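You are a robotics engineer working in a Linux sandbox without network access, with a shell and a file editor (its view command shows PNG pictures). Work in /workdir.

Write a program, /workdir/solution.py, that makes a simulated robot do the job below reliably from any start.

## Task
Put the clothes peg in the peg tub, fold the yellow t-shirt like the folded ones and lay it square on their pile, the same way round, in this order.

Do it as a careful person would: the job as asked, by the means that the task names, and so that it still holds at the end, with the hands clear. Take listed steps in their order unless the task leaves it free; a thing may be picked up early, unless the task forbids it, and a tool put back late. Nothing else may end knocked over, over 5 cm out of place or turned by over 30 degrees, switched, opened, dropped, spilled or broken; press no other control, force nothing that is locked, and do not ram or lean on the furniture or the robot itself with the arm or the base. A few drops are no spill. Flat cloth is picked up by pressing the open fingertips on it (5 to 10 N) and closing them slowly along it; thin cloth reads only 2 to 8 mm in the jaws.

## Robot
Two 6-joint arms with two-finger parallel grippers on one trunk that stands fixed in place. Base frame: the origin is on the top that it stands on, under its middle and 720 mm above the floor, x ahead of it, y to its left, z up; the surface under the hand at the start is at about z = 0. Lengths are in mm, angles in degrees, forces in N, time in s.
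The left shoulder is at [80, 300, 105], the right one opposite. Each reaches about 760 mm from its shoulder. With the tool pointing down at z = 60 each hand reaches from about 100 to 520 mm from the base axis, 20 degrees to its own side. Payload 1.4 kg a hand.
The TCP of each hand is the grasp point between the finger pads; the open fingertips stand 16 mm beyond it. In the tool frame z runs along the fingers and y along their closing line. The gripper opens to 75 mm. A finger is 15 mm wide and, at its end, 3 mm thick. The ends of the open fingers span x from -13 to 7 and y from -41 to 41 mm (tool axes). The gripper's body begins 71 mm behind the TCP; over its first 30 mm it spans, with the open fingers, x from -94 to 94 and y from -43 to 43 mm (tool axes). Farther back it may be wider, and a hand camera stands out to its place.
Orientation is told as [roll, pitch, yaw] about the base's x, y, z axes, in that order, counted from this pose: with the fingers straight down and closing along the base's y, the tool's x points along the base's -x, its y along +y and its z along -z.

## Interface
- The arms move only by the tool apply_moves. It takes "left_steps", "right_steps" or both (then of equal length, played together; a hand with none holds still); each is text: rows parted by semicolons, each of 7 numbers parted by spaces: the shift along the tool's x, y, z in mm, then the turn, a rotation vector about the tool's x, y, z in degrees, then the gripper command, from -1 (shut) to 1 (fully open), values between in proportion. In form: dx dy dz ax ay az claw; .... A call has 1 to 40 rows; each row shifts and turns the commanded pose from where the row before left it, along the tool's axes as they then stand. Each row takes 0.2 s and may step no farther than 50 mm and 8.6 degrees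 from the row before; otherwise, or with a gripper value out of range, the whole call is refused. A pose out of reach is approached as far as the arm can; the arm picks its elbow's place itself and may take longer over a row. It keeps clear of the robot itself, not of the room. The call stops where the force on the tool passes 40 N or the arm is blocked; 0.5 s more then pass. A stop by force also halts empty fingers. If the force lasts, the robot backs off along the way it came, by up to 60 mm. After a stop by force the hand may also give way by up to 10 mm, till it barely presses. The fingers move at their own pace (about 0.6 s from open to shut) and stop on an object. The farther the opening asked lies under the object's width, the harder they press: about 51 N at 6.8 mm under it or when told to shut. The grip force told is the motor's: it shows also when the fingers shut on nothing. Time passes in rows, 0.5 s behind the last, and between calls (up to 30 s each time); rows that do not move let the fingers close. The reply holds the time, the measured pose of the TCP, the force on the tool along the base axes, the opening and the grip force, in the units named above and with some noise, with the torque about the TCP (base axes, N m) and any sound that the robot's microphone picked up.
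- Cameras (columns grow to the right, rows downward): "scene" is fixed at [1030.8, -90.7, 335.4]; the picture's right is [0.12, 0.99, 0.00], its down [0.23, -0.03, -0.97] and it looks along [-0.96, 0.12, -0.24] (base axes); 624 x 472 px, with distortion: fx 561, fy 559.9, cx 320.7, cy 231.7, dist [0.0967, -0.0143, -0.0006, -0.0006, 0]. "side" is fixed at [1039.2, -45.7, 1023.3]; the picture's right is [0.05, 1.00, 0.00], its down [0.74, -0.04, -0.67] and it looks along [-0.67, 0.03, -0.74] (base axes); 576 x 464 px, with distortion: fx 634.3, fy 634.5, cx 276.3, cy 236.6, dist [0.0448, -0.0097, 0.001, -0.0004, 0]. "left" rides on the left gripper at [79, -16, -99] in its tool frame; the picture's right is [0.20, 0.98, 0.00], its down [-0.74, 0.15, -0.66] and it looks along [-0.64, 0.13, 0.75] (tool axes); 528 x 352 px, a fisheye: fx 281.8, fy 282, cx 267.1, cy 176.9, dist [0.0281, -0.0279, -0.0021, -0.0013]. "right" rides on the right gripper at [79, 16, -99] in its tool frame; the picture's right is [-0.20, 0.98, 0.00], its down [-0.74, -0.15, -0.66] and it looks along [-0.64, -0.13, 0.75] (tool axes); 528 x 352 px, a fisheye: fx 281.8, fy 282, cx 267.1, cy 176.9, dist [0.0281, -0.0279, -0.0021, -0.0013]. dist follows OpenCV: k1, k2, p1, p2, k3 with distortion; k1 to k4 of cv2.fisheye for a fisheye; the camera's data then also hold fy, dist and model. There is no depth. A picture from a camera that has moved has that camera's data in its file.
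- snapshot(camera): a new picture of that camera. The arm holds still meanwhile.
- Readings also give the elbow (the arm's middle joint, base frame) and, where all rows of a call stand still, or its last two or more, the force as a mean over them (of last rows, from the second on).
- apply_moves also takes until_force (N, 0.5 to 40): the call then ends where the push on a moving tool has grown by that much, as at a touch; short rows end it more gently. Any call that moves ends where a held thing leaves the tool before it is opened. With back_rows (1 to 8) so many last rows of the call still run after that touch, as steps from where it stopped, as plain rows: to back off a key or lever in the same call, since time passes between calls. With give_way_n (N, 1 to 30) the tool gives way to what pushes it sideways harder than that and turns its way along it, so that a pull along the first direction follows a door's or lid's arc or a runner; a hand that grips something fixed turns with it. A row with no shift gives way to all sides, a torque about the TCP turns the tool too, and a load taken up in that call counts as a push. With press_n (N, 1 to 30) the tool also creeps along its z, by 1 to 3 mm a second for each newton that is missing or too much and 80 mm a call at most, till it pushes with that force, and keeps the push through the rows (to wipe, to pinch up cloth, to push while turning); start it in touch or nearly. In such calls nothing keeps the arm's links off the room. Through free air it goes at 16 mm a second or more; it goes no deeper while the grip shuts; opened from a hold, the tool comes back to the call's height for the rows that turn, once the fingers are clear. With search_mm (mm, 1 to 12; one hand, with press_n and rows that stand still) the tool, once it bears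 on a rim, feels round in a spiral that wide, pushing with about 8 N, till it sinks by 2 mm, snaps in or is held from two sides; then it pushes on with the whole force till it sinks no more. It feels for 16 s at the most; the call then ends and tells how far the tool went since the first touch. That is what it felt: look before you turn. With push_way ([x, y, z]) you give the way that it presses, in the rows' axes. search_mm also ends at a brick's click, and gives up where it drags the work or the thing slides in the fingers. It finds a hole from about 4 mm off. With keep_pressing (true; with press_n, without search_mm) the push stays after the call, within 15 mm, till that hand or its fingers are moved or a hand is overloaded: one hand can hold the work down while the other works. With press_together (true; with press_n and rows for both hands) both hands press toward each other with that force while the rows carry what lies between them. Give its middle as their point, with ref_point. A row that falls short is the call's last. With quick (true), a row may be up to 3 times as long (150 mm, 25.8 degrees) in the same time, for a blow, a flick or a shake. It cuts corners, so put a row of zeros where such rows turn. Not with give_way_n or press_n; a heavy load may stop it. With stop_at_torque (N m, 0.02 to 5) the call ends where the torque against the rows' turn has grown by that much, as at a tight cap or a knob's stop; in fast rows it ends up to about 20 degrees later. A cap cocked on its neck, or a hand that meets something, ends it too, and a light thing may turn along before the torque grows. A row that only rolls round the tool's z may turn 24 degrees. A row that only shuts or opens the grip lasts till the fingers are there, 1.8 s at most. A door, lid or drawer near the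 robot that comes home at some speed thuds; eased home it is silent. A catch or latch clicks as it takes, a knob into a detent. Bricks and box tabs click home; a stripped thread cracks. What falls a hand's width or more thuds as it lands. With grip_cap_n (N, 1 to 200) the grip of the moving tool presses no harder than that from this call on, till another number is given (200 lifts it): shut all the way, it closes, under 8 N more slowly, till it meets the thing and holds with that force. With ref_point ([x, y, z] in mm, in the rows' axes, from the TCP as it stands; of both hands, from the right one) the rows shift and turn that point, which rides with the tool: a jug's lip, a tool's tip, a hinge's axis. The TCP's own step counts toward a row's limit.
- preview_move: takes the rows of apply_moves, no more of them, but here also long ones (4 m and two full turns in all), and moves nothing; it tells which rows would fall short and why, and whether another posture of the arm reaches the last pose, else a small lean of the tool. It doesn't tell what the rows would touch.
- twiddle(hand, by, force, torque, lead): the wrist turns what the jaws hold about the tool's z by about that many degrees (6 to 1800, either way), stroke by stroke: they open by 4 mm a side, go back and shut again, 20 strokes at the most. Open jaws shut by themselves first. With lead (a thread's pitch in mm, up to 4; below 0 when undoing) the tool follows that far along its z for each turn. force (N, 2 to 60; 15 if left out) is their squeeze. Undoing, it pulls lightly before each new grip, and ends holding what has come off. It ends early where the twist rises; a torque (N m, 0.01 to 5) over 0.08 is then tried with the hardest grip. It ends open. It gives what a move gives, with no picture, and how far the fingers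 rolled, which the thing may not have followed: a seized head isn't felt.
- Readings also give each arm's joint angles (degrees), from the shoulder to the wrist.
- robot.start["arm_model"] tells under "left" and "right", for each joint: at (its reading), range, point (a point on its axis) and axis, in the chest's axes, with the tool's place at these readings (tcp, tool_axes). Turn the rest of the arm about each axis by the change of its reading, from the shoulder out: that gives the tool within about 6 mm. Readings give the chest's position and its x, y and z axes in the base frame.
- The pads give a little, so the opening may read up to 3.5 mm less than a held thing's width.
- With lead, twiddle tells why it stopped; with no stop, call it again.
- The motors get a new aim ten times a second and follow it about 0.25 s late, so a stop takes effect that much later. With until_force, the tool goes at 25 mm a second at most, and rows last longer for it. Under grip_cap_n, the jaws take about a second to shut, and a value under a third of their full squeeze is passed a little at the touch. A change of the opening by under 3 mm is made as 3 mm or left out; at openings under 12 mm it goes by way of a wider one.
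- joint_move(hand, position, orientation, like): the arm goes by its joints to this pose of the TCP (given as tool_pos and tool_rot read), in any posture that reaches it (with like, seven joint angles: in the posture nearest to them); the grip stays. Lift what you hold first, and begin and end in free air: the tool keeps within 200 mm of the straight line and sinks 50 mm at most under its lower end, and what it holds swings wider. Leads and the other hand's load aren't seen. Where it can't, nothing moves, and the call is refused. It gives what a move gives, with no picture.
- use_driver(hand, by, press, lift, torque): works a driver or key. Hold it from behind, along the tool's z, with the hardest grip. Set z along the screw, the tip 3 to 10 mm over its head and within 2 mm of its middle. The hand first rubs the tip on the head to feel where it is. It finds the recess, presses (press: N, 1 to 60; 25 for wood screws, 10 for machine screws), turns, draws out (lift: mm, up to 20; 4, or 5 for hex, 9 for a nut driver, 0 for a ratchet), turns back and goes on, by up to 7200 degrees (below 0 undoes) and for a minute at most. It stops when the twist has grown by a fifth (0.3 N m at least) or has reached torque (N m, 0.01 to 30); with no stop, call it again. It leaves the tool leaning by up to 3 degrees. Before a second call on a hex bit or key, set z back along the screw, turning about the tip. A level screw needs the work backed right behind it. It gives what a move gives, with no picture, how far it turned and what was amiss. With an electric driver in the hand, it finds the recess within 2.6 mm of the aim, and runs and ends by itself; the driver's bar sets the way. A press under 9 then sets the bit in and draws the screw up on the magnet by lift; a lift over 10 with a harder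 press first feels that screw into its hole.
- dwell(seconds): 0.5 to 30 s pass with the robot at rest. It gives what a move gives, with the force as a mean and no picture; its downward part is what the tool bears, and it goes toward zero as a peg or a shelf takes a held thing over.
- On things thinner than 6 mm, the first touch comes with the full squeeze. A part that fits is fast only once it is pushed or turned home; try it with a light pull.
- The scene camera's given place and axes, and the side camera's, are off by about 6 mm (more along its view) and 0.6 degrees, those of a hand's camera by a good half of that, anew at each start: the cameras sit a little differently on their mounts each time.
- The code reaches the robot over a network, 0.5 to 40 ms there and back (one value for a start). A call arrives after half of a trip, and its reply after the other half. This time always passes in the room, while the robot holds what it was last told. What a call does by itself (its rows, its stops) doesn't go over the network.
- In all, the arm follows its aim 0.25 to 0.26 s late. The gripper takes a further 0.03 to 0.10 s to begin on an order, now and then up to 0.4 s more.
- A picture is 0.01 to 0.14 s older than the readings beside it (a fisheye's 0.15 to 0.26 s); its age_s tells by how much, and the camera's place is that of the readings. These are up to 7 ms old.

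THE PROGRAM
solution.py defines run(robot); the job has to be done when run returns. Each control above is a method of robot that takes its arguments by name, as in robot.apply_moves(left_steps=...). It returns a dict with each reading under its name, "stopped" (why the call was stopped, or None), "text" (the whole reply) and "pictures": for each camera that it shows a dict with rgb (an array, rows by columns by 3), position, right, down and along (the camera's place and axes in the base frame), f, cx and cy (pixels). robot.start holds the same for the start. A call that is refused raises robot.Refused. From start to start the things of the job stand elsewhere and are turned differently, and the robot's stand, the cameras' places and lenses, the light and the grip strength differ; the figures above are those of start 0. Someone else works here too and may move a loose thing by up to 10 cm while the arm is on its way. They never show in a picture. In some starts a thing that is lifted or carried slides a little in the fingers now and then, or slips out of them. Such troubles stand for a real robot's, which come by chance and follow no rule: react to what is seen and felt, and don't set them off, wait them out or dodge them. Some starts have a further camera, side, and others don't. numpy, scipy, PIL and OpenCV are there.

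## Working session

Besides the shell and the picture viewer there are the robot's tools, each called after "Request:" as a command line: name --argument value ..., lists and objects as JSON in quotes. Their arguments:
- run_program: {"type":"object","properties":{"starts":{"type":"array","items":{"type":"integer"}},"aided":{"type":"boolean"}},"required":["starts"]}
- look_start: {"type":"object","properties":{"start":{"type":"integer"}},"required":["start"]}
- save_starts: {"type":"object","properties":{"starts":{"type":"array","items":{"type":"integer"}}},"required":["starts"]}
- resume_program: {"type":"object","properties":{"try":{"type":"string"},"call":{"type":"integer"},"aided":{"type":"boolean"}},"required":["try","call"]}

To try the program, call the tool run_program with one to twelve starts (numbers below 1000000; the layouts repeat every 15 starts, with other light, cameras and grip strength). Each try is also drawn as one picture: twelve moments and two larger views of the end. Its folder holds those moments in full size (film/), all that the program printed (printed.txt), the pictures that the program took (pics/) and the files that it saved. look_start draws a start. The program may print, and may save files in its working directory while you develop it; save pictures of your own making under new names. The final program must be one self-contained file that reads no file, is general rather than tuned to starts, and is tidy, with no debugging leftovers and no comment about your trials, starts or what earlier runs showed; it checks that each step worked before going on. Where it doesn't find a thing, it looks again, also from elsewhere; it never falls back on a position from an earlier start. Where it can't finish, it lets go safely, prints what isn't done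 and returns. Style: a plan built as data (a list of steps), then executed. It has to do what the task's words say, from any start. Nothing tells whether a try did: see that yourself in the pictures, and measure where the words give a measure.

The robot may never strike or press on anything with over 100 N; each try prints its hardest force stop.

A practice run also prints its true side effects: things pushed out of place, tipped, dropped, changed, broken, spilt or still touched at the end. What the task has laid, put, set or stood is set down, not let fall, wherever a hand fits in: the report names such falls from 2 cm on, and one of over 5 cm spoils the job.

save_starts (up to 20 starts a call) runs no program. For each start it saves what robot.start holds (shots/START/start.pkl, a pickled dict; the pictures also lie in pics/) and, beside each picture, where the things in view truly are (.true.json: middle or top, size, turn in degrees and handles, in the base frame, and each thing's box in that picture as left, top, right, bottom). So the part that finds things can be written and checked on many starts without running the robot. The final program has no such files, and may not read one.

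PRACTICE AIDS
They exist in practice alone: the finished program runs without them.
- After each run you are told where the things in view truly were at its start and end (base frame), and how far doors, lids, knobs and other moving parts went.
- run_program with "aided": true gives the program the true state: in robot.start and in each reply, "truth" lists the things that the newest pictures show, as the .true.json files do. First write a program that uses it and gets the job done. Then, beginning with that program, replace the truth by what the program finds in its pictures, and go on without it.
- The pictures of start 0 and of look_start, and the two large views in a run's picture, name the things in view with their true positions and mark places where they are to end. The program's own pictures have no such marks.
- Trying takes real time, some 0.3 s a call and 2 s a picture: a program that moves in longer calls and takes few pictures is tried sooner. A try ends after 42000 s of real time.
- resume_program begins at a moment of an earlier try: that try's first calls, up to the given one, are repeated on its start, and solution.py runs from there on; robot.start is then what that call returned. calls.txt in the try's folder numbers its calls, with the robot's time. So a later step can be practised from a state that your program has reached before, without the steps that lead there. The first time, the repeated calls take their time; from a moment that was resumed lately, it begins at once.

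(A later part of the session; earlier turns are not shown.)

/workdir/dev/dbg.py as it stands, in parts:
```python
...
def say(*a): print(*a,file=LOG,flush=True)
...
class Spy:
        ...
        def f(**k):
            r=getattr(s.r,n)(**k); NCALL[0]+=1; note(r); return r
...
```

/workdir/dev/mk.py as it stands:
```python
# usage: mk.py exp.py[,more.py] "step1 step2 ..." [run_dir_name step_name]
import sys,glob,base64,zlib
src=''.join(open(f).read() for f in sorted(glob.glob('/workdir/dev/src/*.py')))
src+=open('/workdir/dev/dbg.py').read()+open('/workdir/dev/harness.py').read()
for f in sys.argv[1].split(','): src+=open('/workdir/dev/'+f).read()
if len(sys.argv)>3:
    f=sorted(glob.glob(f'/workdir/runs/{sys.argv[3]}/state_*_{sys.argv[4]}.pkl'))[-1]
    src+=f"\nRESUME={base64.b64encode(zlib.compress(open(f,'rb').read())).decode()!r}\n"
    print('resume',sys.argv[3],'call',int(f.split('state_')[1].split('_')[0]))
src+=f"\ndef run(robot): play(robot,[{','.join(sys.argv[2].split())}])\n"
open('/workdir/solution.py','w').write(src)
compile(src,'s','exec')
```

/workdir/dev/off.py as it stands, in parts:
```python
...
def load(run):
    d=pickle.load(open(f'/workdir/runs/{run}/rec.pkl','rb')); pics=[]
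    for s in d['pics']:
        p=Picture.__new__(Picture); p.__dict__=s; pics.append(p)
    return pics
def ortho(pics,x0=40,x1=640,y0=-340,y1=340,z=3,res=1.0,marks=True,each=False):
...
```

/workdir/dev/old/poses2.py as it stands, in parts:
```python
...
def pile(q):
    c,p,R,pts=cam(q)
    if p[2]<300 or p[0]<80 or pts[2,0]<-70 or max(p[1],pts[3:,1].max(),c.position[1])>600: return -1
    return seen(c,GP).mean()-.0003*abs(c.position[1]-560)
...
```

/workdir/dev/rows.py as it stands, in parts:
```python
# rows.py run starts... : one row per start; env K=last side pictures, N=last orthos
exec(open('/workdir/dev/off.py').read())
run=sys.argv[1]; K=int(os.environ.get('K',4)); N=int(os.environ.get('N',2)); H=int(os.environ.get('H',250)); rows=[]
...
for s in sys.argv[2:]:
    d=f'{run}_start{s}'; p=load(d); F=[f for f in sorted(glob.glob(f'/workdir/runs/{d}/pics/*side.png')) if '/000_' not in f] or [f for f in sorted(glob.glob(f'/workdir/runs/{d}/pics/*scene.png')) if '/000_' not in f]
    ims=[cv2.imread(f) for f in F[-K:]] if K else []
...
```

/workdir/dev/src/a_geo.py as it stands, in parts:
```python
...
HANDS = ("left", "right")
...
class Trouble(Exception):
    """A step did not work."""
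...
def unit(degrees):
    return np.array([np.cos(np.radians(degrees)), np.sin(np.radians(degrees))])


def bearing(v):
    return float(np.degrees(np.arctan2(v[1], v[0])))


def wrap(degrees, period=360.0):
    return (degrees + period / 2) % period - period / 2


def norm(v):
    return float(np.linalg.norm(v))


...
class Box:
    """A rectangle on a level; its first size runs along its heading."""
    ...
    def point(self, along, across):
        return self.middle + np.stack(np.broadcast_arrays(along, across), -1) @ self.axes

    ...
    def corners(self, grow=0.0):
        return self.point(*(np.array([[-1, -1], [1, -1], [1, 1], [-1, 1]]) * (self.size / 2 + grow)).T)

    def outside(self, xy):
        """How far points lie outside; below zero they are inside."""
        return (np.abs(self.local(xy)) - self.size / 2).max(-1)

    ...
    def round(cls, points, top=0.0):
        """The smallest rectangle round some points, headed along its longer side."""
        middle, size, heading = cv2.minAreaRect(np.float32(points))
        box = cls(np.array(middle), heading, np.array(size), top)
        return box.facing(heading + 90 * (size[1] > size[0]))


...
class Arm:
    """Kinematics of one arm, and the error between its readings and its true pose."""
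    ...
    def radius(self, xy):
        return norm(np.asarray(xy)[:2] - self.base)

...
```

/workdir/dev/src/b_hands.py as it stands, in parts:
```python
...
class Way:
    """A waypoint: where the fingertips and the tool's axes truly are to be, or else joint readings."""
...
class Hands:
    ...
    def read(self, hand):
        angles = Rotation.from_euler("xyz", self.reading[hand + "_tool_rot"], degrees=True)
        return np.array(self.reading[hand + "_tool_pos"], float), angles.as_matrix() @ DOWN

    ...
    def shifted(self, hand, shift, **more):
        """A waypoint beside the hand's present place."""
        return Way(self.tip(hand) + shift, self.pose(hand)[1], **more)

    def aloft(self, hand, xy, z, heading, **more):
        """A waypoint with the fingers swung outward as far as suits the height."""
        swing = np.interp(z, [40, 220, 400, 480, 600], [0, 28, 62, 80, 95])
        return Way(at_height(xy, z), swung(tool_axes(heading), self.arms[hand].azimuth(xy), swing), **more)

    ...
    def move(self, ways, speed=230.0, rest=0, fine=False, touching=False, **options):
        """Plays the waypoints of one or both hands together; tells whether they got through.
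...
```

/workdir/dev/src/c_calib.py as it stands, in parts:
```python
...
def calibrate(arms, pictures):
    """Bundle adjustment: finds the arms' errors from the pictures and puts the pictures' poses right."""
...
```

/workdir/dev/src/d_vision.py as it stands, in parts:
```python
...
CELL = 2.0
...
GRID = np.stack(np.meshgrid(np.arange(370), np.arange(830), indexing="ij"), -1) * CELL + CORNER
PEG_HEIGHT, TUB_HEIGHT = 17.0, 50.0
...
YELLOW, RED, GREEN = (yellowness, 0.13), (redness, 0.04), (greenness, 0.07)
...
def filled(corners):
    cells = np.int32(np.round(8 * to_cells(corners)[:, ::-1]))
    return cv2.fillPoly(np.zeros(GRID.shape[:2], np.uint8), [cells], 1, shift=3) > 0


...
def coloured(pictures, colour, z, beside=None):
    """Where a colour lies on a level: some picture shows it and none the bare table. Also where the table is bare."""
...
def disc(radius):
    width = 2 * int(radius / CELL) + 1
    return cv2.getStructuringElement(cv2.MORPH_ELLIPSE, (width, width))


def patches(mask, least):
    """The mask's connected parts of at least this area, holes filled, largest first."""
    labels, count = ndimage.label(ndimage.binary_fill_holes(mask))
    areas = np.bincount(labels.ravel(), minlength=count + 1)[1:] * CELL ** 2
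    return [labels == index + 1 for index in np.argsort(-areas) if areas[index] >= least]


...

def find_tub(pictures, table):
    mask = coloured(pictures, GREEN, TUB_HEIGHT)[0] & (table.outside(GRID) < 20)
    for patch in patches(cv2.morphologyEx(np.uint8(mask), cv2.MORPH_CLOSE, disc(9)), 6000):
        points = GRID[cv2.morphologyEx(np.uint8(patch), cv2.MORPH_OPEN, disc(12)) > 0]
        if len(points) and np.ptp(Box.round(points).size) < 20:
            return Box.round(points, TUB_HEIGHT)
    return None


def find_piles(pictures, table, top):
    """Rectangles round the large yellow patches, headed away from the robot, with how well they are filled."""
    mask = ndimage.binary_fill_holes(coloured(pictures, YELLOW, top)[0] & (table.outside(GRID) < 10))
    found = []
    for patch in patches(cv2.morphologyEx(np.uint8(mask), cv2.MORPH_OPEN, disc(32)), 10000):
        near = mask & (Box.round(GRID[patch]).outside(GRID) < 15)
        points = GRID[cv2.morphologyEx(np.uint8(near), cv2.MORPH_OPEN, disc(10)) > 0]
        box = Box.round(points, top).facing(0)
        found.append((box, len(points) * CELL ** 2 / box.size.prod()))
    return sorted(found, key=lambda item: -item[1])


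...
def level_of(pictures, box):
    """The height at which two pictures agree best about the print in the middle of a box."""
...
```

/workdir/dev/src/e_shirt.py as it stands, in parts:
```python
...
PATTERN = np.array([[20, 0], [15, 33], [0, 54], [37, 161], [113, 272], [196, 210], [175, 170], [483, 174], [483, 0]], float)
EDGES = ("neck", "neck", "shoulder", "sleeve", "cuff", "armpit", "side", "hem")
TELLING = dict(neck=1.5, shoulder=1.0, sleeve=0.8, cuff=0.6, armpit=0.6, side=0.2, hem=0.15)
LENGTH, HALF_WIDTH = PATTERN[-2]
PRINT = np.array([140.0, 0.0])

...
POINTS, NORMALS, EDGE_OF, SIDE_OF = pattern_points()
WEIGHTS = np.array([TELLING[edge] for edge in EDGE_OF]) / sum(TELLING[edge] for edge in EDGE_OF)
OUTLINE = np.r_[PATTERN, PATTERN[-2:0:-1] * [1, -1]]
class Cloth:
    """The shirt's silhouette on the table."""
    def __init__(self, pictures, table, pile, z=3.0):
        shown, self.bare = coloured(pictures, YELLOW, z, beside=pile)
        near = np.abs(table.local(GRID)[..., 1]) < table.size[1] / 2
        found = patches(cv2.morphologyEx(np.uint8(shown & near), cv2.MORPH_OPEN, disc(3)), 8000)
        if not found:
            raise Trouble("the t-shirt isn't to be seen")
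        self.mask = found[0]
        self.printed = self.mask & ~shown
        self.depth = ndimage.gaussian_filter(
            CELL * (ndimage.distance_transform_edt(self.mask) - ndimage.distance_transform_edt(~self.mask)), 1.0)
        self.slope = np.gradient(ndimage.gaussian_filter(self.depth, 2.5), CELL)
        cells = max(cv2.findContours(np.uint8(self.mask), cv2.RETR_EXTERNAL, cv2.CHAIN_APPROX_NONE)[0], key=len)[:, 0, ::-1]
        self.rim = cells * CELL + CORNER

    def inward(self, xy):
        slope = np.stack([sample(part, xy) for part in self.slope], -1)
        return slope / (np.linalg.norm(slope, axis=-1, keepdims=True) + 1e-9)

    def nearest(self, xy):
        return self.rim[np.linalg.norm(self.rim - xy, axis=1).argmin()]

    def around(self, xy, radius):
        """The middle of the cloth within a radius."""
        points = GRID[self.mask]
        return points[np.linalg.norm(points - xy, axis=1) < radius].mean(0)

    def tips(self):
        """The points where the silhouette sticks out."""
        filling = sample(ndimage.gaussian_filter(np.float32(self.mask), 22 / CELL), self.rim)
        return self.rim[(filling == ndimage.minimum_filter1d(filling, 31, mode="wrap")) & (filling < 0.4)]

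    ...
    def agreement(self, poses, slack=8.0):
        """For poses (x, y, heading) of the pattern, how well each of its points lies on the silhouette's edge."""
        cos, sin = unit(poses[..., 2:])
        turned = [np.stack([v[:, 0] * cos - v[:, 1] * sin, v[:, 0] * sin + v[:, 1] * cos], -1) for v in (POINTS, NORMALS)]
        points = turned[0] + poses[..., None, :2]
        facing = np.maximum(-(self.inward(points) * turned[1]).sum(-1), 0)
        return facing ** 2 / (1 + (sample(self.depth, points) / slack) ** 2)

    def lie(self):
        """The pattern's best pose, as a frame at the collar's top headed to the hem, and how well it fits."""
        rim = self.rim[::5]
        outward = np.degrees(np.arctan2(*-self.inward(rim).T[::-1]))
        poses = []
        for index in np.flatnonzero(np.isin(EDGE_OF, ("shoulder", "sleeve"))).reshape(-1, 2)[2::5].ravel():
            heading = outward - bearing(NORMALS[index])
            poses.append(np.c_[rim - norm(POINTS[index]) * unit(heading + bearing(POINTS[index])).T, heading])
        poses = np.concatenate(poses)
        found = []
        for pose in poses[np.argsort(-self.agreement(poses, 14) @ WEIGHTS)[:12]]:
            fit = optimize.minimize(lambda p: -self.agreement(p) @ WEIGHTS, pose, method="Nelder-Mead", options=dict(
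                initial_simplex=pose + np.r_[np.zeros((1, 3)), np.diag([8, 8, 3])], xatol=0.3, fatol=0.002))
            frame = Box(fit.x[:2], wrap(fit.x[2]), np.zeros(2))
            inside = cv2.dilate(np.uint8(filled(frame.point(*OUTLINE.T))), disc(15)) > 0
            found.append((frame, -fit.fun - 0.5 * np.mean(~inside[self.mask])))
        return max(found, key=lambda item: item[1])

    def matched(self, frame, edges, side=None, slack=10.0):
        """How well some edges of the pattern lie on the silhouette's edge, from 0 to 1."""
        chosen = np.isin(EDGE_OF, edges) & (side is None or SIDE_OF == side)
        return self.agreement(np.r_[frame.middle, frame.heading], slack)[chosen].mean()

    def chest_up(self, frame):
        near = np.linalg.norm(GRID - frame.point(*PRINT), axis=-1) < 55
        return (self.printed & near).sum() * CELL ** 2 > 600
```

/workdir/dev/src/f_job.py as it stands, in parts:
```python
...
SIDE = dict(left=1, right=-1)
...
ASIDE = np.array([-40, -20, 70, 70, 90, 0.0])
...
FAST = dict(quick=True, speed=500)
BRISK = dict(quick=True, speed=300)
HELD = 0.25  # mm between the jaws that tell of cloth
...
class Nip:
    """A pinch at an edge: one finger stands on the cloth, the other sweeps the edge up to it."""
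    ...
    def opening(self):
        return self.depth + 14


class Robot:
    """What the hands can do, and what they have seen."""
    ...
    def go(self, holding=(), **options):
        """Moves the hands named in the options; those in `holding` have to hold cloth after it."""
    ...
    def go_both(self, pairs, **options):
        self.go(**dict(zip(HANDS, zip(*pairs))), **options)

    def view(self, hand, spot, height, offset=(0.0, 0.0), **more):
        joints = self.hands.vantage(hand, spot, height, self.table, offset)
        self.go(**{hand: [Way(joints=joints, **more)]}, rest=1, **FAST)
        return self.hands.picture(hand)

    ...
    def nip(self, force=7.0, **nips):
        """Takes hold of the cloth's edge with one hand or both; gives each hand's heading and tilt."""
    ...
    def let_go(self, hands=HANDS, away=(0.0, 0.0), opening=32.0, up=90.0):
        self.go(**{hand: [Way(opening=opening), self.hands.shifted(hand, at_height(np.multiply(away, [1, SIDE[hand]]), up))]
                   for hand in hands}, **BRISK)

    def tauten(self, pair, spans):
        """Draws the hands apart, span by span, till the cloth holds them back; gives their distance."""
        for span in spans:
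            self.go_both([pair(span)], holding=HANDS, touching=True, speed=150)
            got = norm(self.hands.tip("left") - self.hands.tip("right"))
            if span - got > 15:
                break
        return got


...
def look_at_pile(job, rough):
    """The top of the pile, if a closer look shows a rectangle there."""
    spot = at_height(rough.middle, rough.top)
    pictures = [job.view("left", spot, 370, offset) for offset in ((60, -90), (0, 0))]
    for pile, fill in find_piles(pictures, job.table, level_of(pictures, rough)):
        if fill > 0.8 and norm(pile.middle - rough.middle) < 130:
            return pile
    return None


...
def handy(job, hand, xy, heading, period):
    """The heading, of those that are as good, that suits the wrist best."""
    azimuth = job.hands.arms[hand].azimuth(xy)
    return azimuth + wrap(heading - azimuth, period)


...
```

View /workdir/view/a.png

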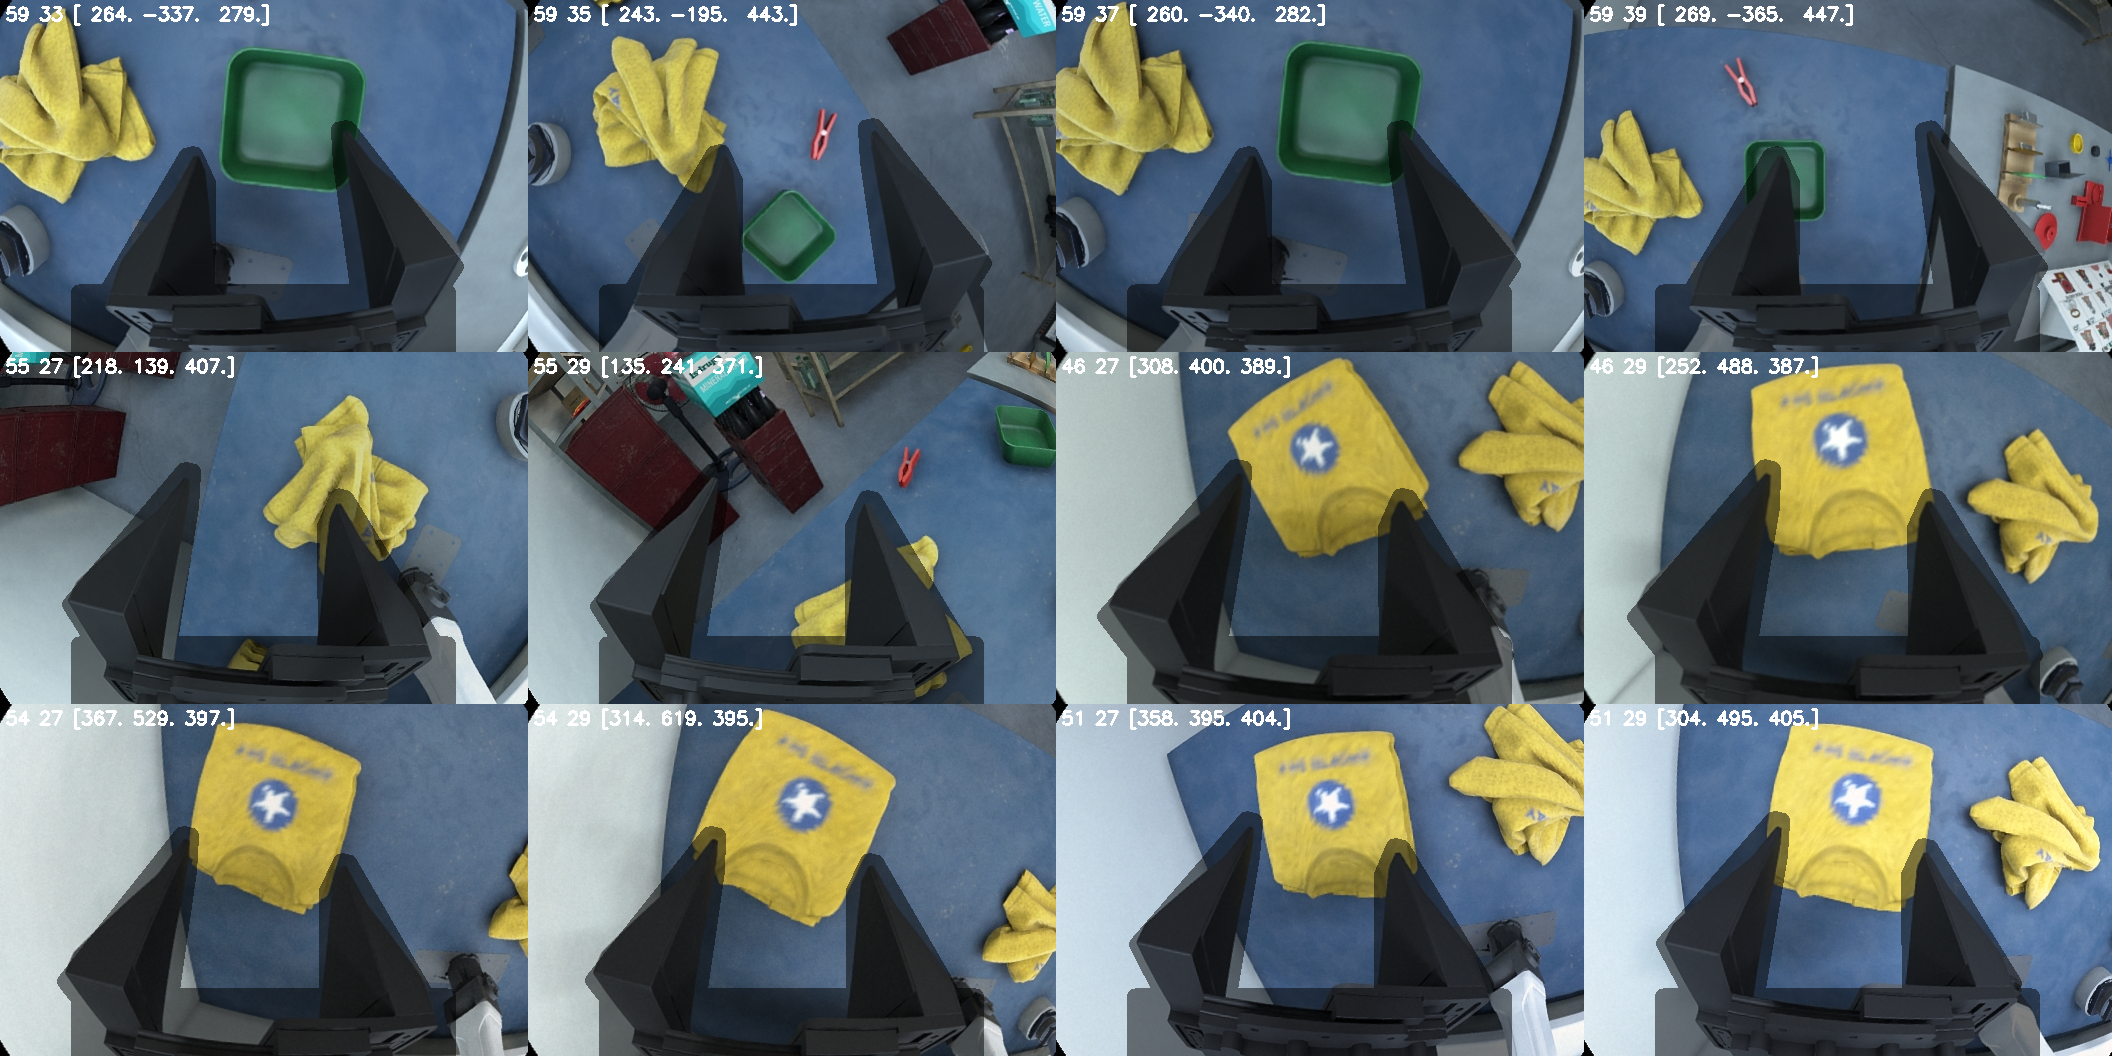

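```bash
cd /workdir; python3 - <<'EOF'
def sub(f,a,b,n=1):
    s=open(f).read(); assert a in s,(f,a); open(f,'w').write(s.replace(a,b,n))
V='dev/src/d_vision.py'; J='dev/src/f_job.py'; S='dev/src/e_shirt.py'
s=open(V).read(); a=s.index('def find_tub'); b=s.index('def find_piles')
s=s[:a]+'''def find_tub(pictures, table):
    mask = coloured(pictures, GREEN, TUB_HEIGHT)[0] & (table.outside(GRID) < 20)
    for patch in patches(cv2.morphologyEx(np.uint8(mask), cv2.MORPH_OPEN, disc(3)), 2500):
        tub = Box.round(GRID[patch], TUB_HEIGHT)
        if tub.size.min() > 80 and np.ptp(tub.size) < 20:
            return tub
    return None


'''+s[b:]
s=s.replace('''        found.append((box, len(points) * CELL ** 2 / box.size.prod()))''','''        found.append((box, len(points) * CELL ** 2 / box.size.prod()))''')
open(V,'w').write(s)
sub(S,'''        self.printed = self.mask & ~shown
''','''        prints = patches(cv2.morphologyEx(np.uint8(self.mask & ~shown), cv2.MORPH_OPEN, disc(6)), 500)
        self.badge = GRID[prints[0]].mean(0) if prints else None
''')
s=open(S).read(); a=s.index('    def lie(self)'); b=s.index('    def matched')
s=s[:a]+'''    def merit(self, poses, slack=8.0):
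        """How well poses of the pattern fit the silhouette and, if it shows, the badge on the chest."""
        merit = self.agreement(poses, slack) @ WEIGHTS
        if self.badge is not None:
            off = np.linalg.norm(poses[..., :2] + BADGE * np.moveaxis(unit(poses[..., 2]), 0, -1) - self.badge, axis=-1)
            merit = merit - 0.3 * np.clip(off / 40 - 1, 0, 1)
        return merit

    def lie(self):
        """The pattern's best pose, as a frame at the collar's top headed to the hem, and how well it fits."""
        rim = self.rim[::5]
        outward = np.degrees(np.arctan2(*-self.inward(rim).T[::-1]))
        poses = []
        for index in np.flatnonzero(np.isin(EDGE_OF, ("shoulder", "sleeve"))).reshape(-1, 2)[2::5].ravel():
            heading = outward - bearing(NORMALS[index])
            poses.append(np.c_[rim - norm(POINTS[index]) * unit(heading + bearing(POINTS[index])).T, heading])
        poses = np.concatenate(poses)
        found = []
        for pose in poses[np.argsort(-self.merit(poses, 14))[:12]]:
            fit = optimize.minimize(lambda p: -self.merit(p), pose, method="Nelder-Mead", options=dict(
                initial_simplex=pose + np.r_[np.zeros((1, 3)), np.diag([8, 8, 3])], xatol=0.3, fatol=0.002))
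            frame = Box(fit.x[:2], wrap(fit.x[2]), np.zeros(2))
            inside = cv2.dilate(np.uint8(filled(frame.point(*OUTLINE.T))), disc(15)) > 0
            found.append((frame, -fit.fun - 0.5 * np.mean(~inside[self.mask])))
        return max(found, key=lambda item: item[1])

'''+s[b:s.index('    def chest_up')].rstrip()+'\n'
s=s.replace('PRINT = np.array([140.0, 0.0])','BADGE = 140.0  # from the collar\'s top to the badge on the chest')
open(S,'w').write(s)
EOF
cat >> dev/off.py <<'EOF'
def groups_of(p):
    G=[]
    for q in p:
        if G and q.call==G[-1][-1].call+1: G[-1].append(q)
        else: G.append([q])
    return G
def boxes(run): return {k:Box(**v) for k,v in pickle.load(open(f'/workdir/runs/{run}/rec.pkl','rb'))['boxes'].items()}
I=lambda v:np.round(v).astype(int).tolist()
def draw(im,pts,x0,y0,res,col,closed=True): cv2.polylines(im,[np.int32(np.c_[(pts[:,1]-y0)/res,(pts[:,0]-x0)/res])],closed,col,1)
EOF
cat > dev/t_lie.py <<'EOF'
exec(open('/workdir/dev/off.py').read())
run=sys.argv[1]; ims=[]; N=int(os.environ.get('N',2))
for s in sys.argv[2:]:
    d=f'{run}_start{s}'; B=boxes(d); G=[g for g in groups_of(load(d))[8:] if len(g)==2]
    for g in G[-N:]:
        c=Cloth(g,B['table'],B['pile']); f,sc=c.lie(); im=ortho(g,20,660,-420,420,res=1.7)
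        draw(im,f.point(*OUTLINE.T),20,-420,1.7,(0,0,255)); draw(im,c.rim,20,-420,1.7,(255,255,255))
        m=[c.matched(f,e,sd) for e,sd in ((('neck',),None),(('shoulder','sleeve'),1),(('shoulder','sleeve'),-1),(('side',),1),(('side',),-1),(('hem',),None))]
        cv2.putText(im,f"{s} {sc:.2f} h{f.heading:.0f} {'B' if c.badge is not None else ''} "+' '.join(f'{v:.1f}' for v in m),(5,18),0,.55,(255,255,255),2); ims.append(im)
while len(ims)%4: ims.append(ims[0]*0)
cv2.imwrite('/workdir/view/a.png',np.vstack([np.hstack(ims[i:i+4]) for i in range(0,len(ims),4)]))
EOF
python3 dev/t_lie.py 038 45 46 47 51 52 54 55; cat > dev/t1.py <<'EOF'
exec(open('/workdir/dev/off.py').read())
for s in (59,45,51,52):
    d=f'038_start{s}'; p=load(d); T=boxes(d)['table']
    print(s,[(q[-1].call,t and (I(t.middle),round(t.heading%90),I(t.size))) for q in [p[:16]]+[[x] for x in p[18:27]] for t in [find_tub(q,T)] if t])
p=load('038_start55'); print([(q.call,I(q.position)) for q in p[16:21]])
cv2.imwrite('/workdir/view/b.png',np.hstack([q.rgb[...,::-1] for q in p[18:20]]))
EOF
python3 dev/t1.py
```

```text
59 [(25, ([257, -349], 9, [107, 101])), (33, ([254, -354], 7, [113, 111])), (35, ([251, -348], 7, [117, 112])), (37, ([255, -355], 6, [112, 112])), (39, ([255, -353], 8, [112, 111]))]
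45 [(25, ([287, -218], 76, [110, 108])), (33, ([281, -219], 76, [110, 109])), (43, ([281, -216], 77, [111, 111])), (45, ([279, -218], 76, [110, 109])), (50, ([280, -218], 76, [110, 110])), (51, ([281, -218], 76, [110, 109])), (53, ([278, -219], 76, [110, 110])), (61, ([474, -286], 0, [108, 108]))]
51 [(25, ([149, -90], 65, [100, 85])), (33, ([136, -86], 66, [108, 107])), (35, ([163, -96], 63, [116, 106])), (43, ([138, -80], 66, [108, 107])), (45, ([135, -87], 63, [108, 106])), (50, ([137, -84], 66, [108, 108])), (51, ([137, -84], 66, [108, 108])), (53, ([133, -82], 65, [111, 109])), (61, ([481, -281], 0, [110, 110]))]
52 [(25, ([266, -315], 76, [113, 110])), (33, ([264, -316], 75, [109, 109])), (35, ([270, -323], 74, [115, 109])), (43, ([267, -315], 75, [111, 111])), (45, ([261, -312], 75, [110, 110])), (50, ([266, -317], 75, [110, 110])), (51, ([266, -317], 75, [110, 110])), (53, ([261, -311], 75, [111, 111])), (61, ([415, -539], 0, [110, 110]))]
[(27, [218, 139, 407]), (29, [135, 241, 371]), (31, [254, 537, 400]), (33, [195, 609, 395]), (37, [222, -199, 275])]
```

View /workdir/view/a.png

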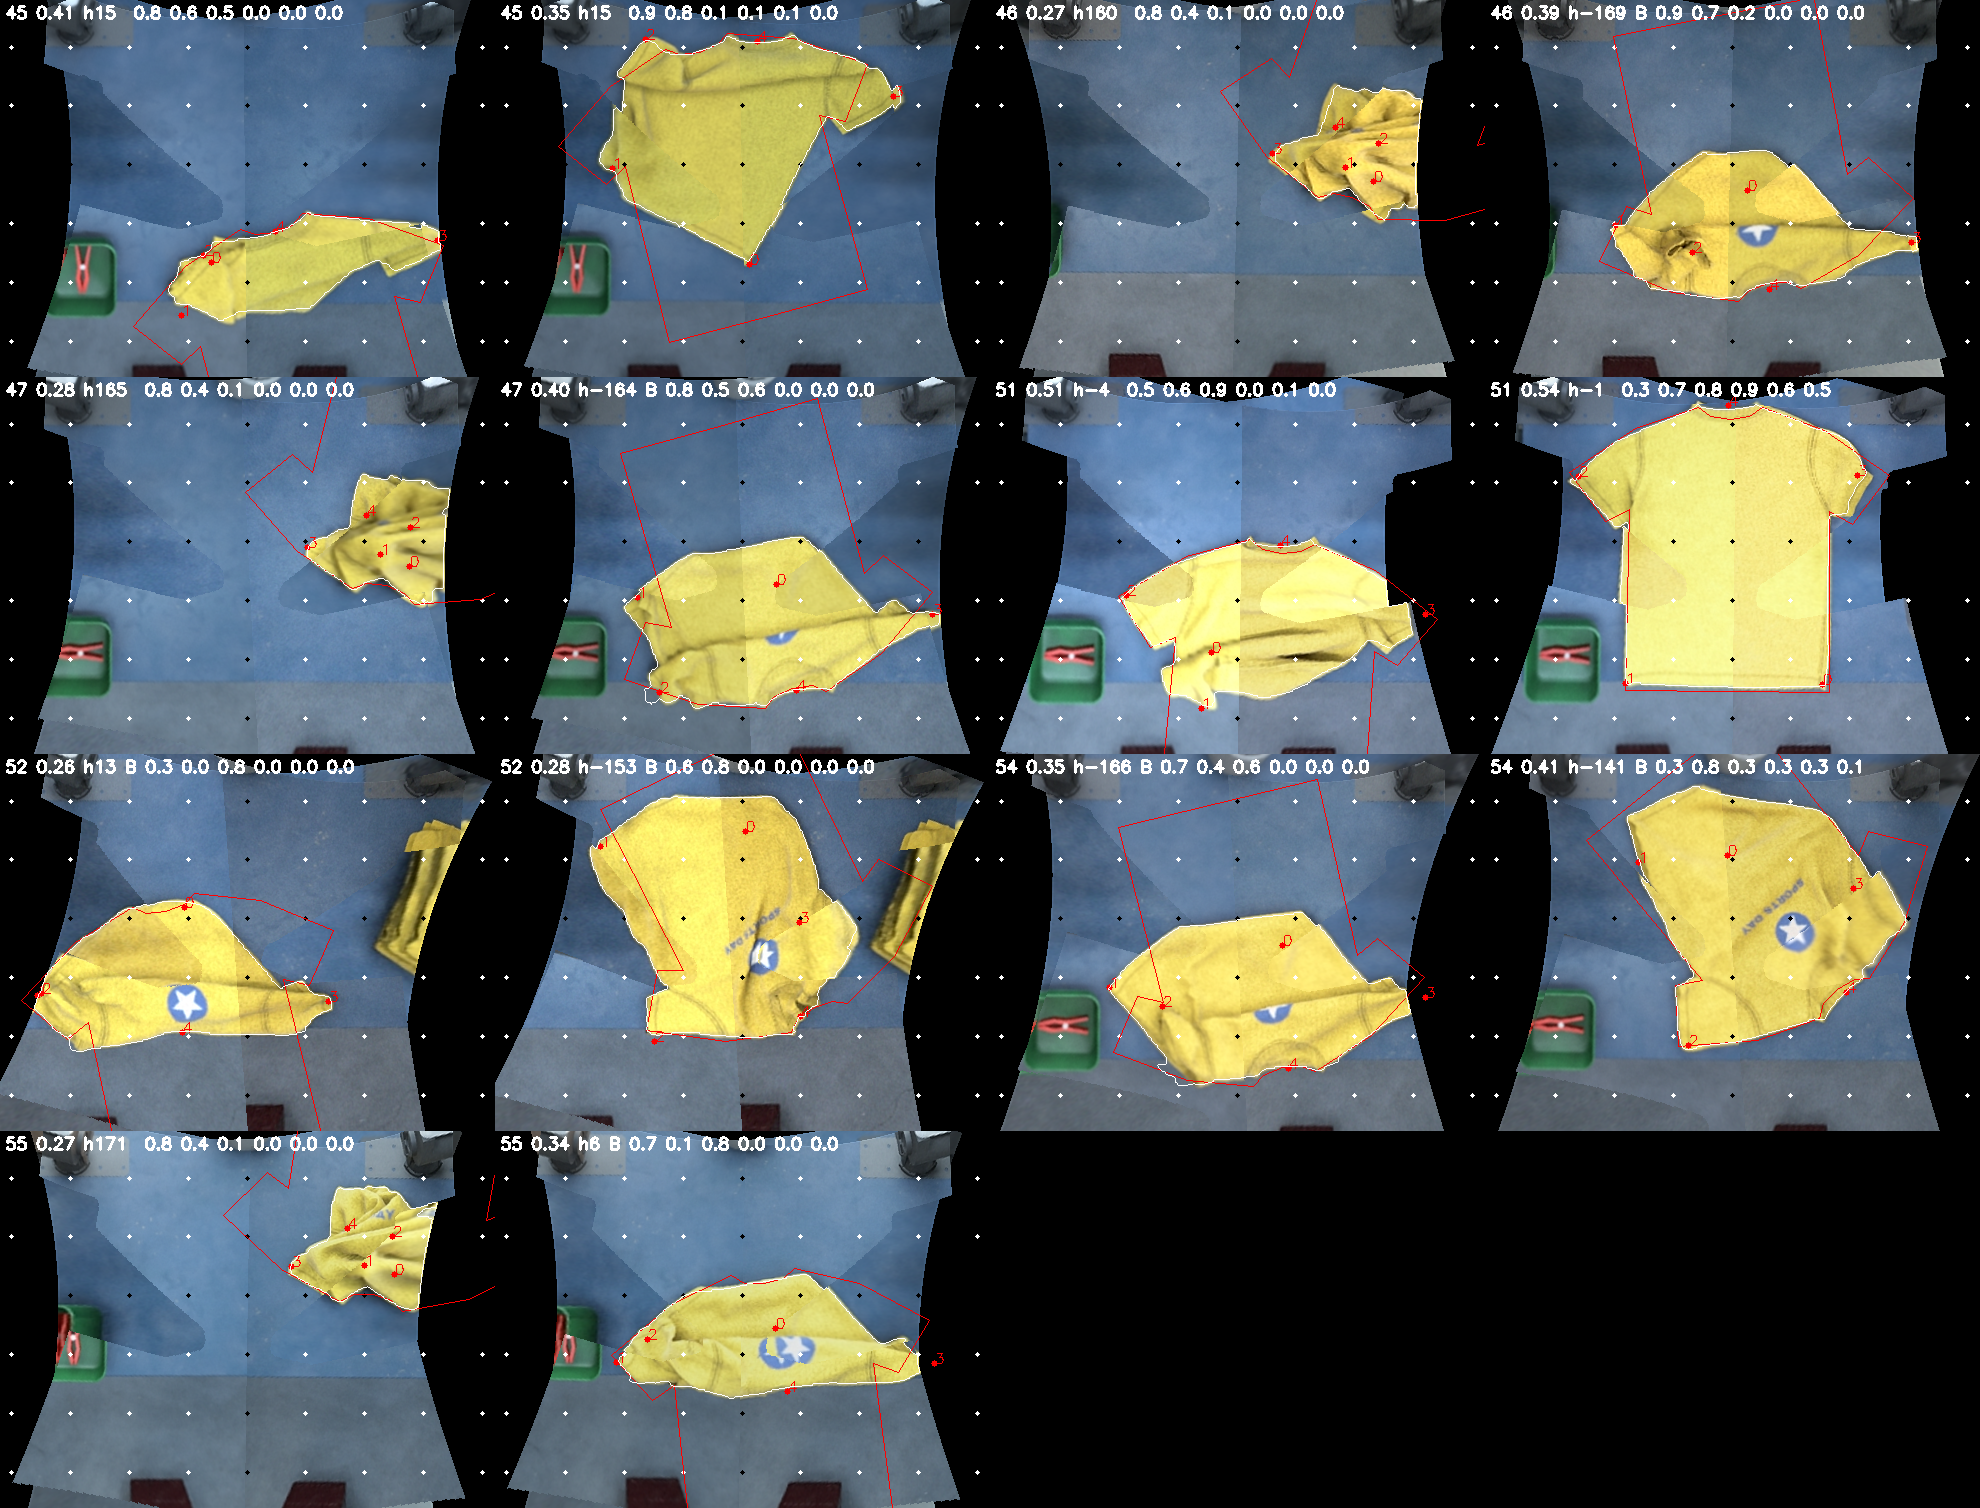

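View /workdir/view/b.png

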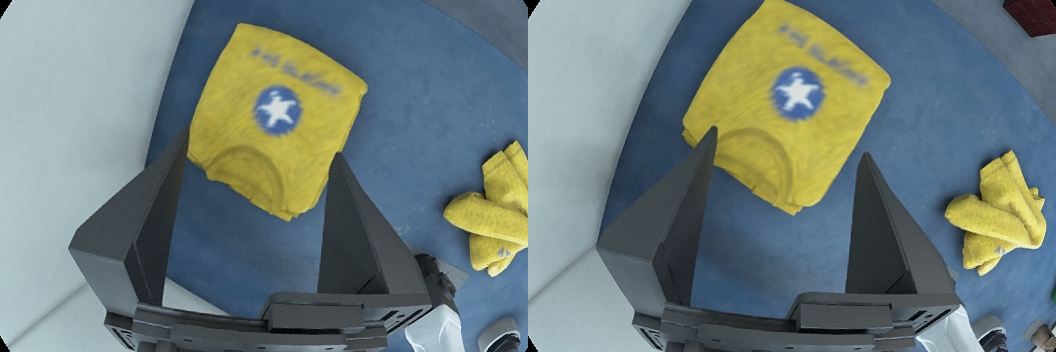

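```bash
cd /workdir; cat >> dev/off.py <<'EOF'
def arms_of(run):
    st=pickle.load(open(sorted(glob.glob(f'/workdir/runs/{run}/state_*'))[0],'rb')); A={h:Arm(st['start']['arm_model'][h],np.array(st['start']['chest position'])) for h in HANDS}
    for h in HANDS: A[h].errors=st['errors'][h]
    return A
EOF
cat > dev/t1.py <<'EOF'
exec(open('/workdir/dev/off.py').read())
import time
for s in (45,46,47,51,52,54,55,59):
    d=f'038_start{s}'; p=load(d); T=boxes(d)['table']; A=arms_of(d); k=18 if s==55 else 16; close=p[k:k+2]; P=boxes(d)['pile']
    l0=level_of(close,P); t=time.time(); calibrate(A,p[:16]+close); l1=level_of(close,P); l2=level_of([close[1],p[10]],P)
    b,f=find_piles(close,T,l1)[0]; tr=[t for n,t in p[-1].truth.items() if n.endswith('shirt2')][0]
    print(s,l0,l1,l2,I(b.middle-tr['centre'][:2]),round(b.heading-tr['yaw']+90,1),I(b.size),round(f,2),round(time.time()-t))
print(tr)
EOF
python3 dev/t1.py
```

```text
45 62.0 56.0 57.0 [3, -7] -1.1 [227, 208] 0.89 6
46 52.0 56.0 56.0 [4, -3] -1.2 [230, 219] 0.87 6
47 66.0 53.0 53.0 [4, -3] 0.7 [223, 202] 0.9 6
51 55.0 52.0 50.0 [5, -6] -1.6 [225, 204] 0.89 7
52 60.0 56.0 55.0 [1, -4] 1.4 [229, 215] 0.86 5
54 52.0 50.0 50.0 [10, -4] -0.6 [227, 208] 0.91 6
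55 10.0 41.0 43.0 [4, -10] -1.5 [230, 211] 0.9 6
59 59.0 58.0 10.0 [1, 1] 0.4 [230, 206] 0.9 5
{'name': 'folded yellow t-shirt', 'centre': [323.0, 239.0, 52.0], 'size': [215.0, 244.0, 21.0], 'yaw': 94.0, 'tilt': 0, 'foot_top_z': [41.0, 62.0]}
```

```bash
cd /workdir; cat > dev/src/g_spread.py <<'EOF'


# ---------------------------------------------------------------- spreading the shirt

def front(job, y=0.0):
    """The x of the table's front edge."""
    return np.interp(y, *job.table.corners()[1:3].T[::-1])


def pile_edge(job):
    """The y at which the pile begins."""
    return job.pile.corners()[:, 1].min()


def corner_nip(job, hand, cloth, corner, depth):
    inward = bearing(cloth.around(corner, 55) - corner)
    return Nip(corner, inward, handy(job, hand, corner, inward + 90, 180), depth)


def fetch_corner(job, cloth, corner):
    """The right hand draws a corner to where the left one reaches it."""
    hands, goal = job.hands, np.array([min(390, front(job) - 70), job.middle + 60])
    heading = job.nip(right=corner_nip(job, "right", cloth, corner, 38))["right"][0]
    start = hands.tip("right")[:2]
    job.go(right=[hands.aloft("right", xy, z, heading) for xy, z in ((start, 110), (goal - [30, 110], 170), (goal, 20))],
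           holding=["right"], **BRISK)
    job.let_go(["right"], away=(0, -20), opening=45)
    cloth = job.cloth()
    tips = cloth.tips()
    return cloth, tips[np.linalg.norm(tips - goal, axis=1).argmin()]


def take_both_ends(job, cloth, corner, toward):
    """The left hand lifts the shirt by a corner and draws it out into a band; the right one takes the band's end."""
    hands = job.hands
    if hands.arms["left"].radius(corner) > 470:
        cloth, corner = fetch_corner(job, cloth, corner)
    job.go(right=[Way(joints=ASIDE)], **FAST)
    heading = job.nip(left=corner_nip(job, "left", cloth, corner, 38))["left"][0]
    x, first, last = min(310, front(job) - 140), job.middle / 4 - 130, min(290, pile_edge(job))
    path = (first + 70, 380), (first, 590), (first + 80, 520), (last, 600 - 0.9 * (last - first))
    job.go(left=[hands.aloft("left", hands.tip("left"), 130, heading)] + [hands.aloft("left", (x, y), z, -30) for y, z in path],
           holding=["left"], **BRISK)
    band = Cloth([job.view("right", np.array([x, first + 50, 0]), 380, (0, -50))], job.table, job.pile)
    return job.nip(right=corner_nip(job, "right", band, band.outermost(toward), 28))["right"][0]


def lay_out(job, heading):
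    """Stretches the shirt between the hands and lays it down away from the robot."""
    hands, y = job.hands, min(45, pile_edge(job) - 300)

    def level(span, x=320.0, z=420.0):
        return tuple(hands.aloft(hand, (x, y + side * span / 2), z, 0) for hand, side in SIDE.items())

    job.go_both([(hands.aloft("left", hands.tip("left"), 260, -15), hands.aloft("right", hands.tip("right"), 160, heading)),
                 level(400)], holding=HANDS, **BRISK)
    span = job.tauten(level, np.r_[440:630:30], 24)
    if span > 560:
        return lay_by_diagonal(job)
    span, line = span - 12, front(job) - 150
    job.go_both([level(span, 240, 420), level(span, 240, 290), level(span, line + 55, 140), level(span, line + 45, 100),
                 level(span, line, 18)], holding=HANDS, quick=True, speed=220)
    job.let_go(away=(0, 15), opening=40)


def lay_by_diagonal(job):
    """Held from a sleeve to the far corner of the hem, the shirt is laid down shoulders first."""
    hands, slant = job.hands, 25.0
    ahead, aside = unit(slant), unit(slant - 90)
    end = np.array([min(430, front(job) - 35), min(320, pile_edge(job) - 50)])
    start = end - 275 * ahead

    def pair(run, left_z, right_z, apart=470.0):
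        return (hands.aloft("left", start + run * ahead, left_z, slant),
                hands.aloft("right", start + run * ahead + apart * aside, right_z, slant))

    job.go_both([pair(0, 290, 465)], rest=3, **BRISK)
    last = (hands.aloft("left", end, 22, slant), hands.aloft("right", (front(job) - 10, end[1] - 430), 170, slant))
    job.go_both([pair(10, 250, 425), pair(75, 185, 360), pair(170, 100, 275, 465), last], holding=HANDS, quick=True, speed=220)
    drop = (front(job) - 60, end[1] - 400)
    job.go(left=[Way(opening=40), hands.shifted("left", [20, 10, 100]), Way()],
           right=[Way(), hands.aloft("right", drop, 70, slant), Way(opening=40)], **BRISK)
    job.let_go(["right"], opening=40)


def lay_by_shoulders(job, cloth, frame, out=180.0):
    """Taken up beside the shoulder seams, the shirt is laid on its chest, the collar toward the robot."""
    hands, nips = job.hands, {}
    down = np.interp(out, PATTERN[2:5, 1], PATTERN[2:5, 0])
    for hand, side in SIDE.items():
        inward = frame.heading - cloth.face * side * 28
        edge = cloth.nearest(frame.point(down, cloth.face * side * out))
        nips[hand] = Nip(edge, inward, wrap(inward, 180) - side * 90)
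    stances = job.nip(**nips)
    tips = {hand: hands.tip(hand)[:2] for hand in HANDS}
    x = min(555, front(job) + 20)

    def pair(x, z, span, heading=95.0):
        return tuple(hands.aloft(hand, (x, job.middle + side * span / 2), z, -side * heading) for hand, side in SIDE.items())

    span = norm(tips["left"] - tips["right"])
    job.go_both([tuple(hands.aloft(hand, tips[hand], 110, stances[hand][0]) for hand in HANDS),
                 pair(400, 320, span - 25), pair(x, 480, span - 15)], holding=HANDS, **BRISK)
    span = job.tauten(lambda span: pair(x, 480, span), span + np.r_[10:130:15], 15) - 4
    last = 60 + down + 22
    job.go_both([pair(x, 440, span), pair(x - 65, 370, span, 100), pair(350, 235, span, 115), pair(last + 85, 100, span, 125),
                 pair(last + 15, 38, span, 128), pair(last, 14, span, 128)], holding=HANDS, quick=True, speed=220)
    job.let_go(away=(-5, 0))


def lies_flat(job, cloth, frame):
    """Whether the shirt lies spread on its chest, straight before the robot."""
    return (cloth.face > 0 and abs(frame.heading) < 8 and frame.middle[0] < 100 and abs(frame.middle[1] - job.middle) < 40
            and all(cloth.matched(frame, edges, side, 14) > least
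                    for edges, least in ((["shoulder"], 0.55), (["side"], 0.45), (["cuff", "sleeve"], 0.35)) for side in (1, -1)))


def spread_shirt(job):
    for attempt in range(12):
        cloth = job.cloth()
        frame, fit = cloth.lie()
        if lies_flat(job, cloth, frame):
            job.shirt = frame
            return
        first, second = (fit > 0.32 and cloth.matched(frame, ["shoulder", "sleeve"], side * cloth.face) for side in (1, -1))
        try:
            if min(first, second) > 0.4 and cloth.face * unit(frame.heading)[0] > 0.35:
                lay_by_shoulders(job, cloth, frame)
                continue
            corner = cloth.outermost(-90 - 47 * attempt, 1)
            if first > 0.6:
                corner = cloth.nearest(frame.point(*PATTERN[4] * [1, cloth.face]))
            lay_out(job, take_both_ends(job, cloth, corner, -115))
        except Trouble as trouble:
            job.recover(trouble)
    raise Trouble("the t-shirt couldn't be spread out")
EOF
python3 - <<'EOF'
def sub(f,a,b,n=1):
    s=open(f).read(); assert a in s,(f,a); open(f,'w').write(s.replace(a,b,n))
V='dev/src/d_vision.py'; J='dev/src/f_job.py'; S='dev/src/e_shirt.py'
sub(S,'''        self.badge = GRID[prints[0]].mean(0) if prints else None
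''','''        self.badge = GRID[prints[0]].mean(0) if prints else None
        self.face = -1 if prints else 1  # 1 where the back is up
''')
sub(S,'''    def tips(self):''','''    def outermost(self, toward, slack=12.0):
        """The corner, or the middle of the edge, that lies farthest toward a bearing."""
        reach = self.rim @ unit(toward)
        near = np.linalg.norm(self.rim - self.rim[reach.argmax()], axis=1) < 110
        chosen = self.rim[near & (reach > reach.max() - slack)]
        return chosen[np.abs((chosen - chosen.mean(0)) @ unit(toward + 90)).argmin()]

    def tips(self):''')
sub(J,'def tauten(self, pair, spans):','def tauten(self, pair, spans, give):')
sub(J,'if span - got > 15:','if span - got > give:')
sub(J,'''    def tauten(self''','''    def recover(self, trouble):
        """Sets down over the table whatever the hands still hold, and lets go."""
        print(f"Trying again: {trouble}.")
        hands, ways = self.hands, {}
        for hand in HANDS:
            tip = hands.tip(hand)
            if HELD < hands.opening(hand) < 30 and tip[2] > 45:
                xy = np.array([np.clip(tip[0], 240, 360), np.clip(tip[1], self.middle - 200, self.middle + 200)])
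                ways[hand] = [hands.aloft(hand, xy, z, 0) for z in (max(tip[2], 120), 45)]
        if ways:
            hands.move(ways, **BRISK)
        for hand in HANDS:
            up = max(0, 130 - hands.tip(hand)[2])
            hands.move({hand: [Way(opening=max(45, hands.opening(hand))), hands.shifted(hand, [0, 0, up])]}, grip_cap_n=200)

    def tauten(self''')
sub(J,'''    pictures = [job.view("left", spot, 370, offset) for offset in ((60, -90), (0, 0))]
''','''    pictures = [job.view("left", spot, 380, offset) for offset in ((90, -150), (0, 0))]
    calibrate(job.hands.arms, job.pictures + pictures)
''')
sub(V,'''        found.append((box, len(points) * CELL ** 2 / box.size.prod()))
    return sorted(found, key=lambda item: -item[1])''','''        hull = cv2.contourArea(cv2.convexHull(np.float32(points)))
        found.append((hull / box.size.prod(), box, len(points) * CELL ** 2 / box.size.prod()))
    return [item[1:] for item in sorted(found, key=lambda item: -item[0])]''')
EOF
cat > dev/x1.py <<'EOF'

SNAP=('lay_out','lay_by')
def report(job):
    say('table',I(job.table.corners()[1:3]),'pile',I(job.pile.middle),round(job.pile.heading),I(job.pile.size),job.pile.top,'middle',job.middle,'truth',[(I(t['centre']),t['yaw']-90) for n,t in THINGS.items() if n.endswith('shirt2')])
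_lie=Cloth.lie; NL=[0]; MAXL=5
def lie(c):
    f,sc=_lie(c); NL[0]+=1
    m=[c.matched(f,e,sd) for e in (('shoulder','sleeve'),('side',),('cuff',)) for sd in (1,-1)]
    say('fit',I(f.middle),round(f.heading),round(sc,2),'face',c.face,np.round(m,1))
    if NL[0]>MAXL: raise SystemError('enough')
    return f,sc
Cloth.lie=lie
_rec=Robot.recover
def recover(job,t): say('RECOVER',t); _rec(job,t)
Robot.recover=recover
EOF
cat > dev/t1.py <<'EOF'
exec(open('/workdir/dev/off.py').read())
for s in (45,46,47,51,52,54,55,59):
    d=f'038_start{s}'; p=load(d); T=boxes(d)['table']
    print(s,[I(b.middle) for b,f in find_piles(p[:16],T,40.)])
EOF
python3 dev/t1.py; python3 dev/mk.py x1.py "look_round find_the_pile report put_peg_in_tub make_room spread_shirt"
```

```text
45 [[307, 229], [225, 581]]
46 [[257, 513], [276, 201]]
47 [[242, 529], [302, 242]]
51 [[319, 518], [302, 224]]
52 [[286, 338], [219, -30]]
54 [[308, 638], [208, 163]]
55 [[191, 628], [232, 219]]
59 [[325, 239], [208, -73]]
```

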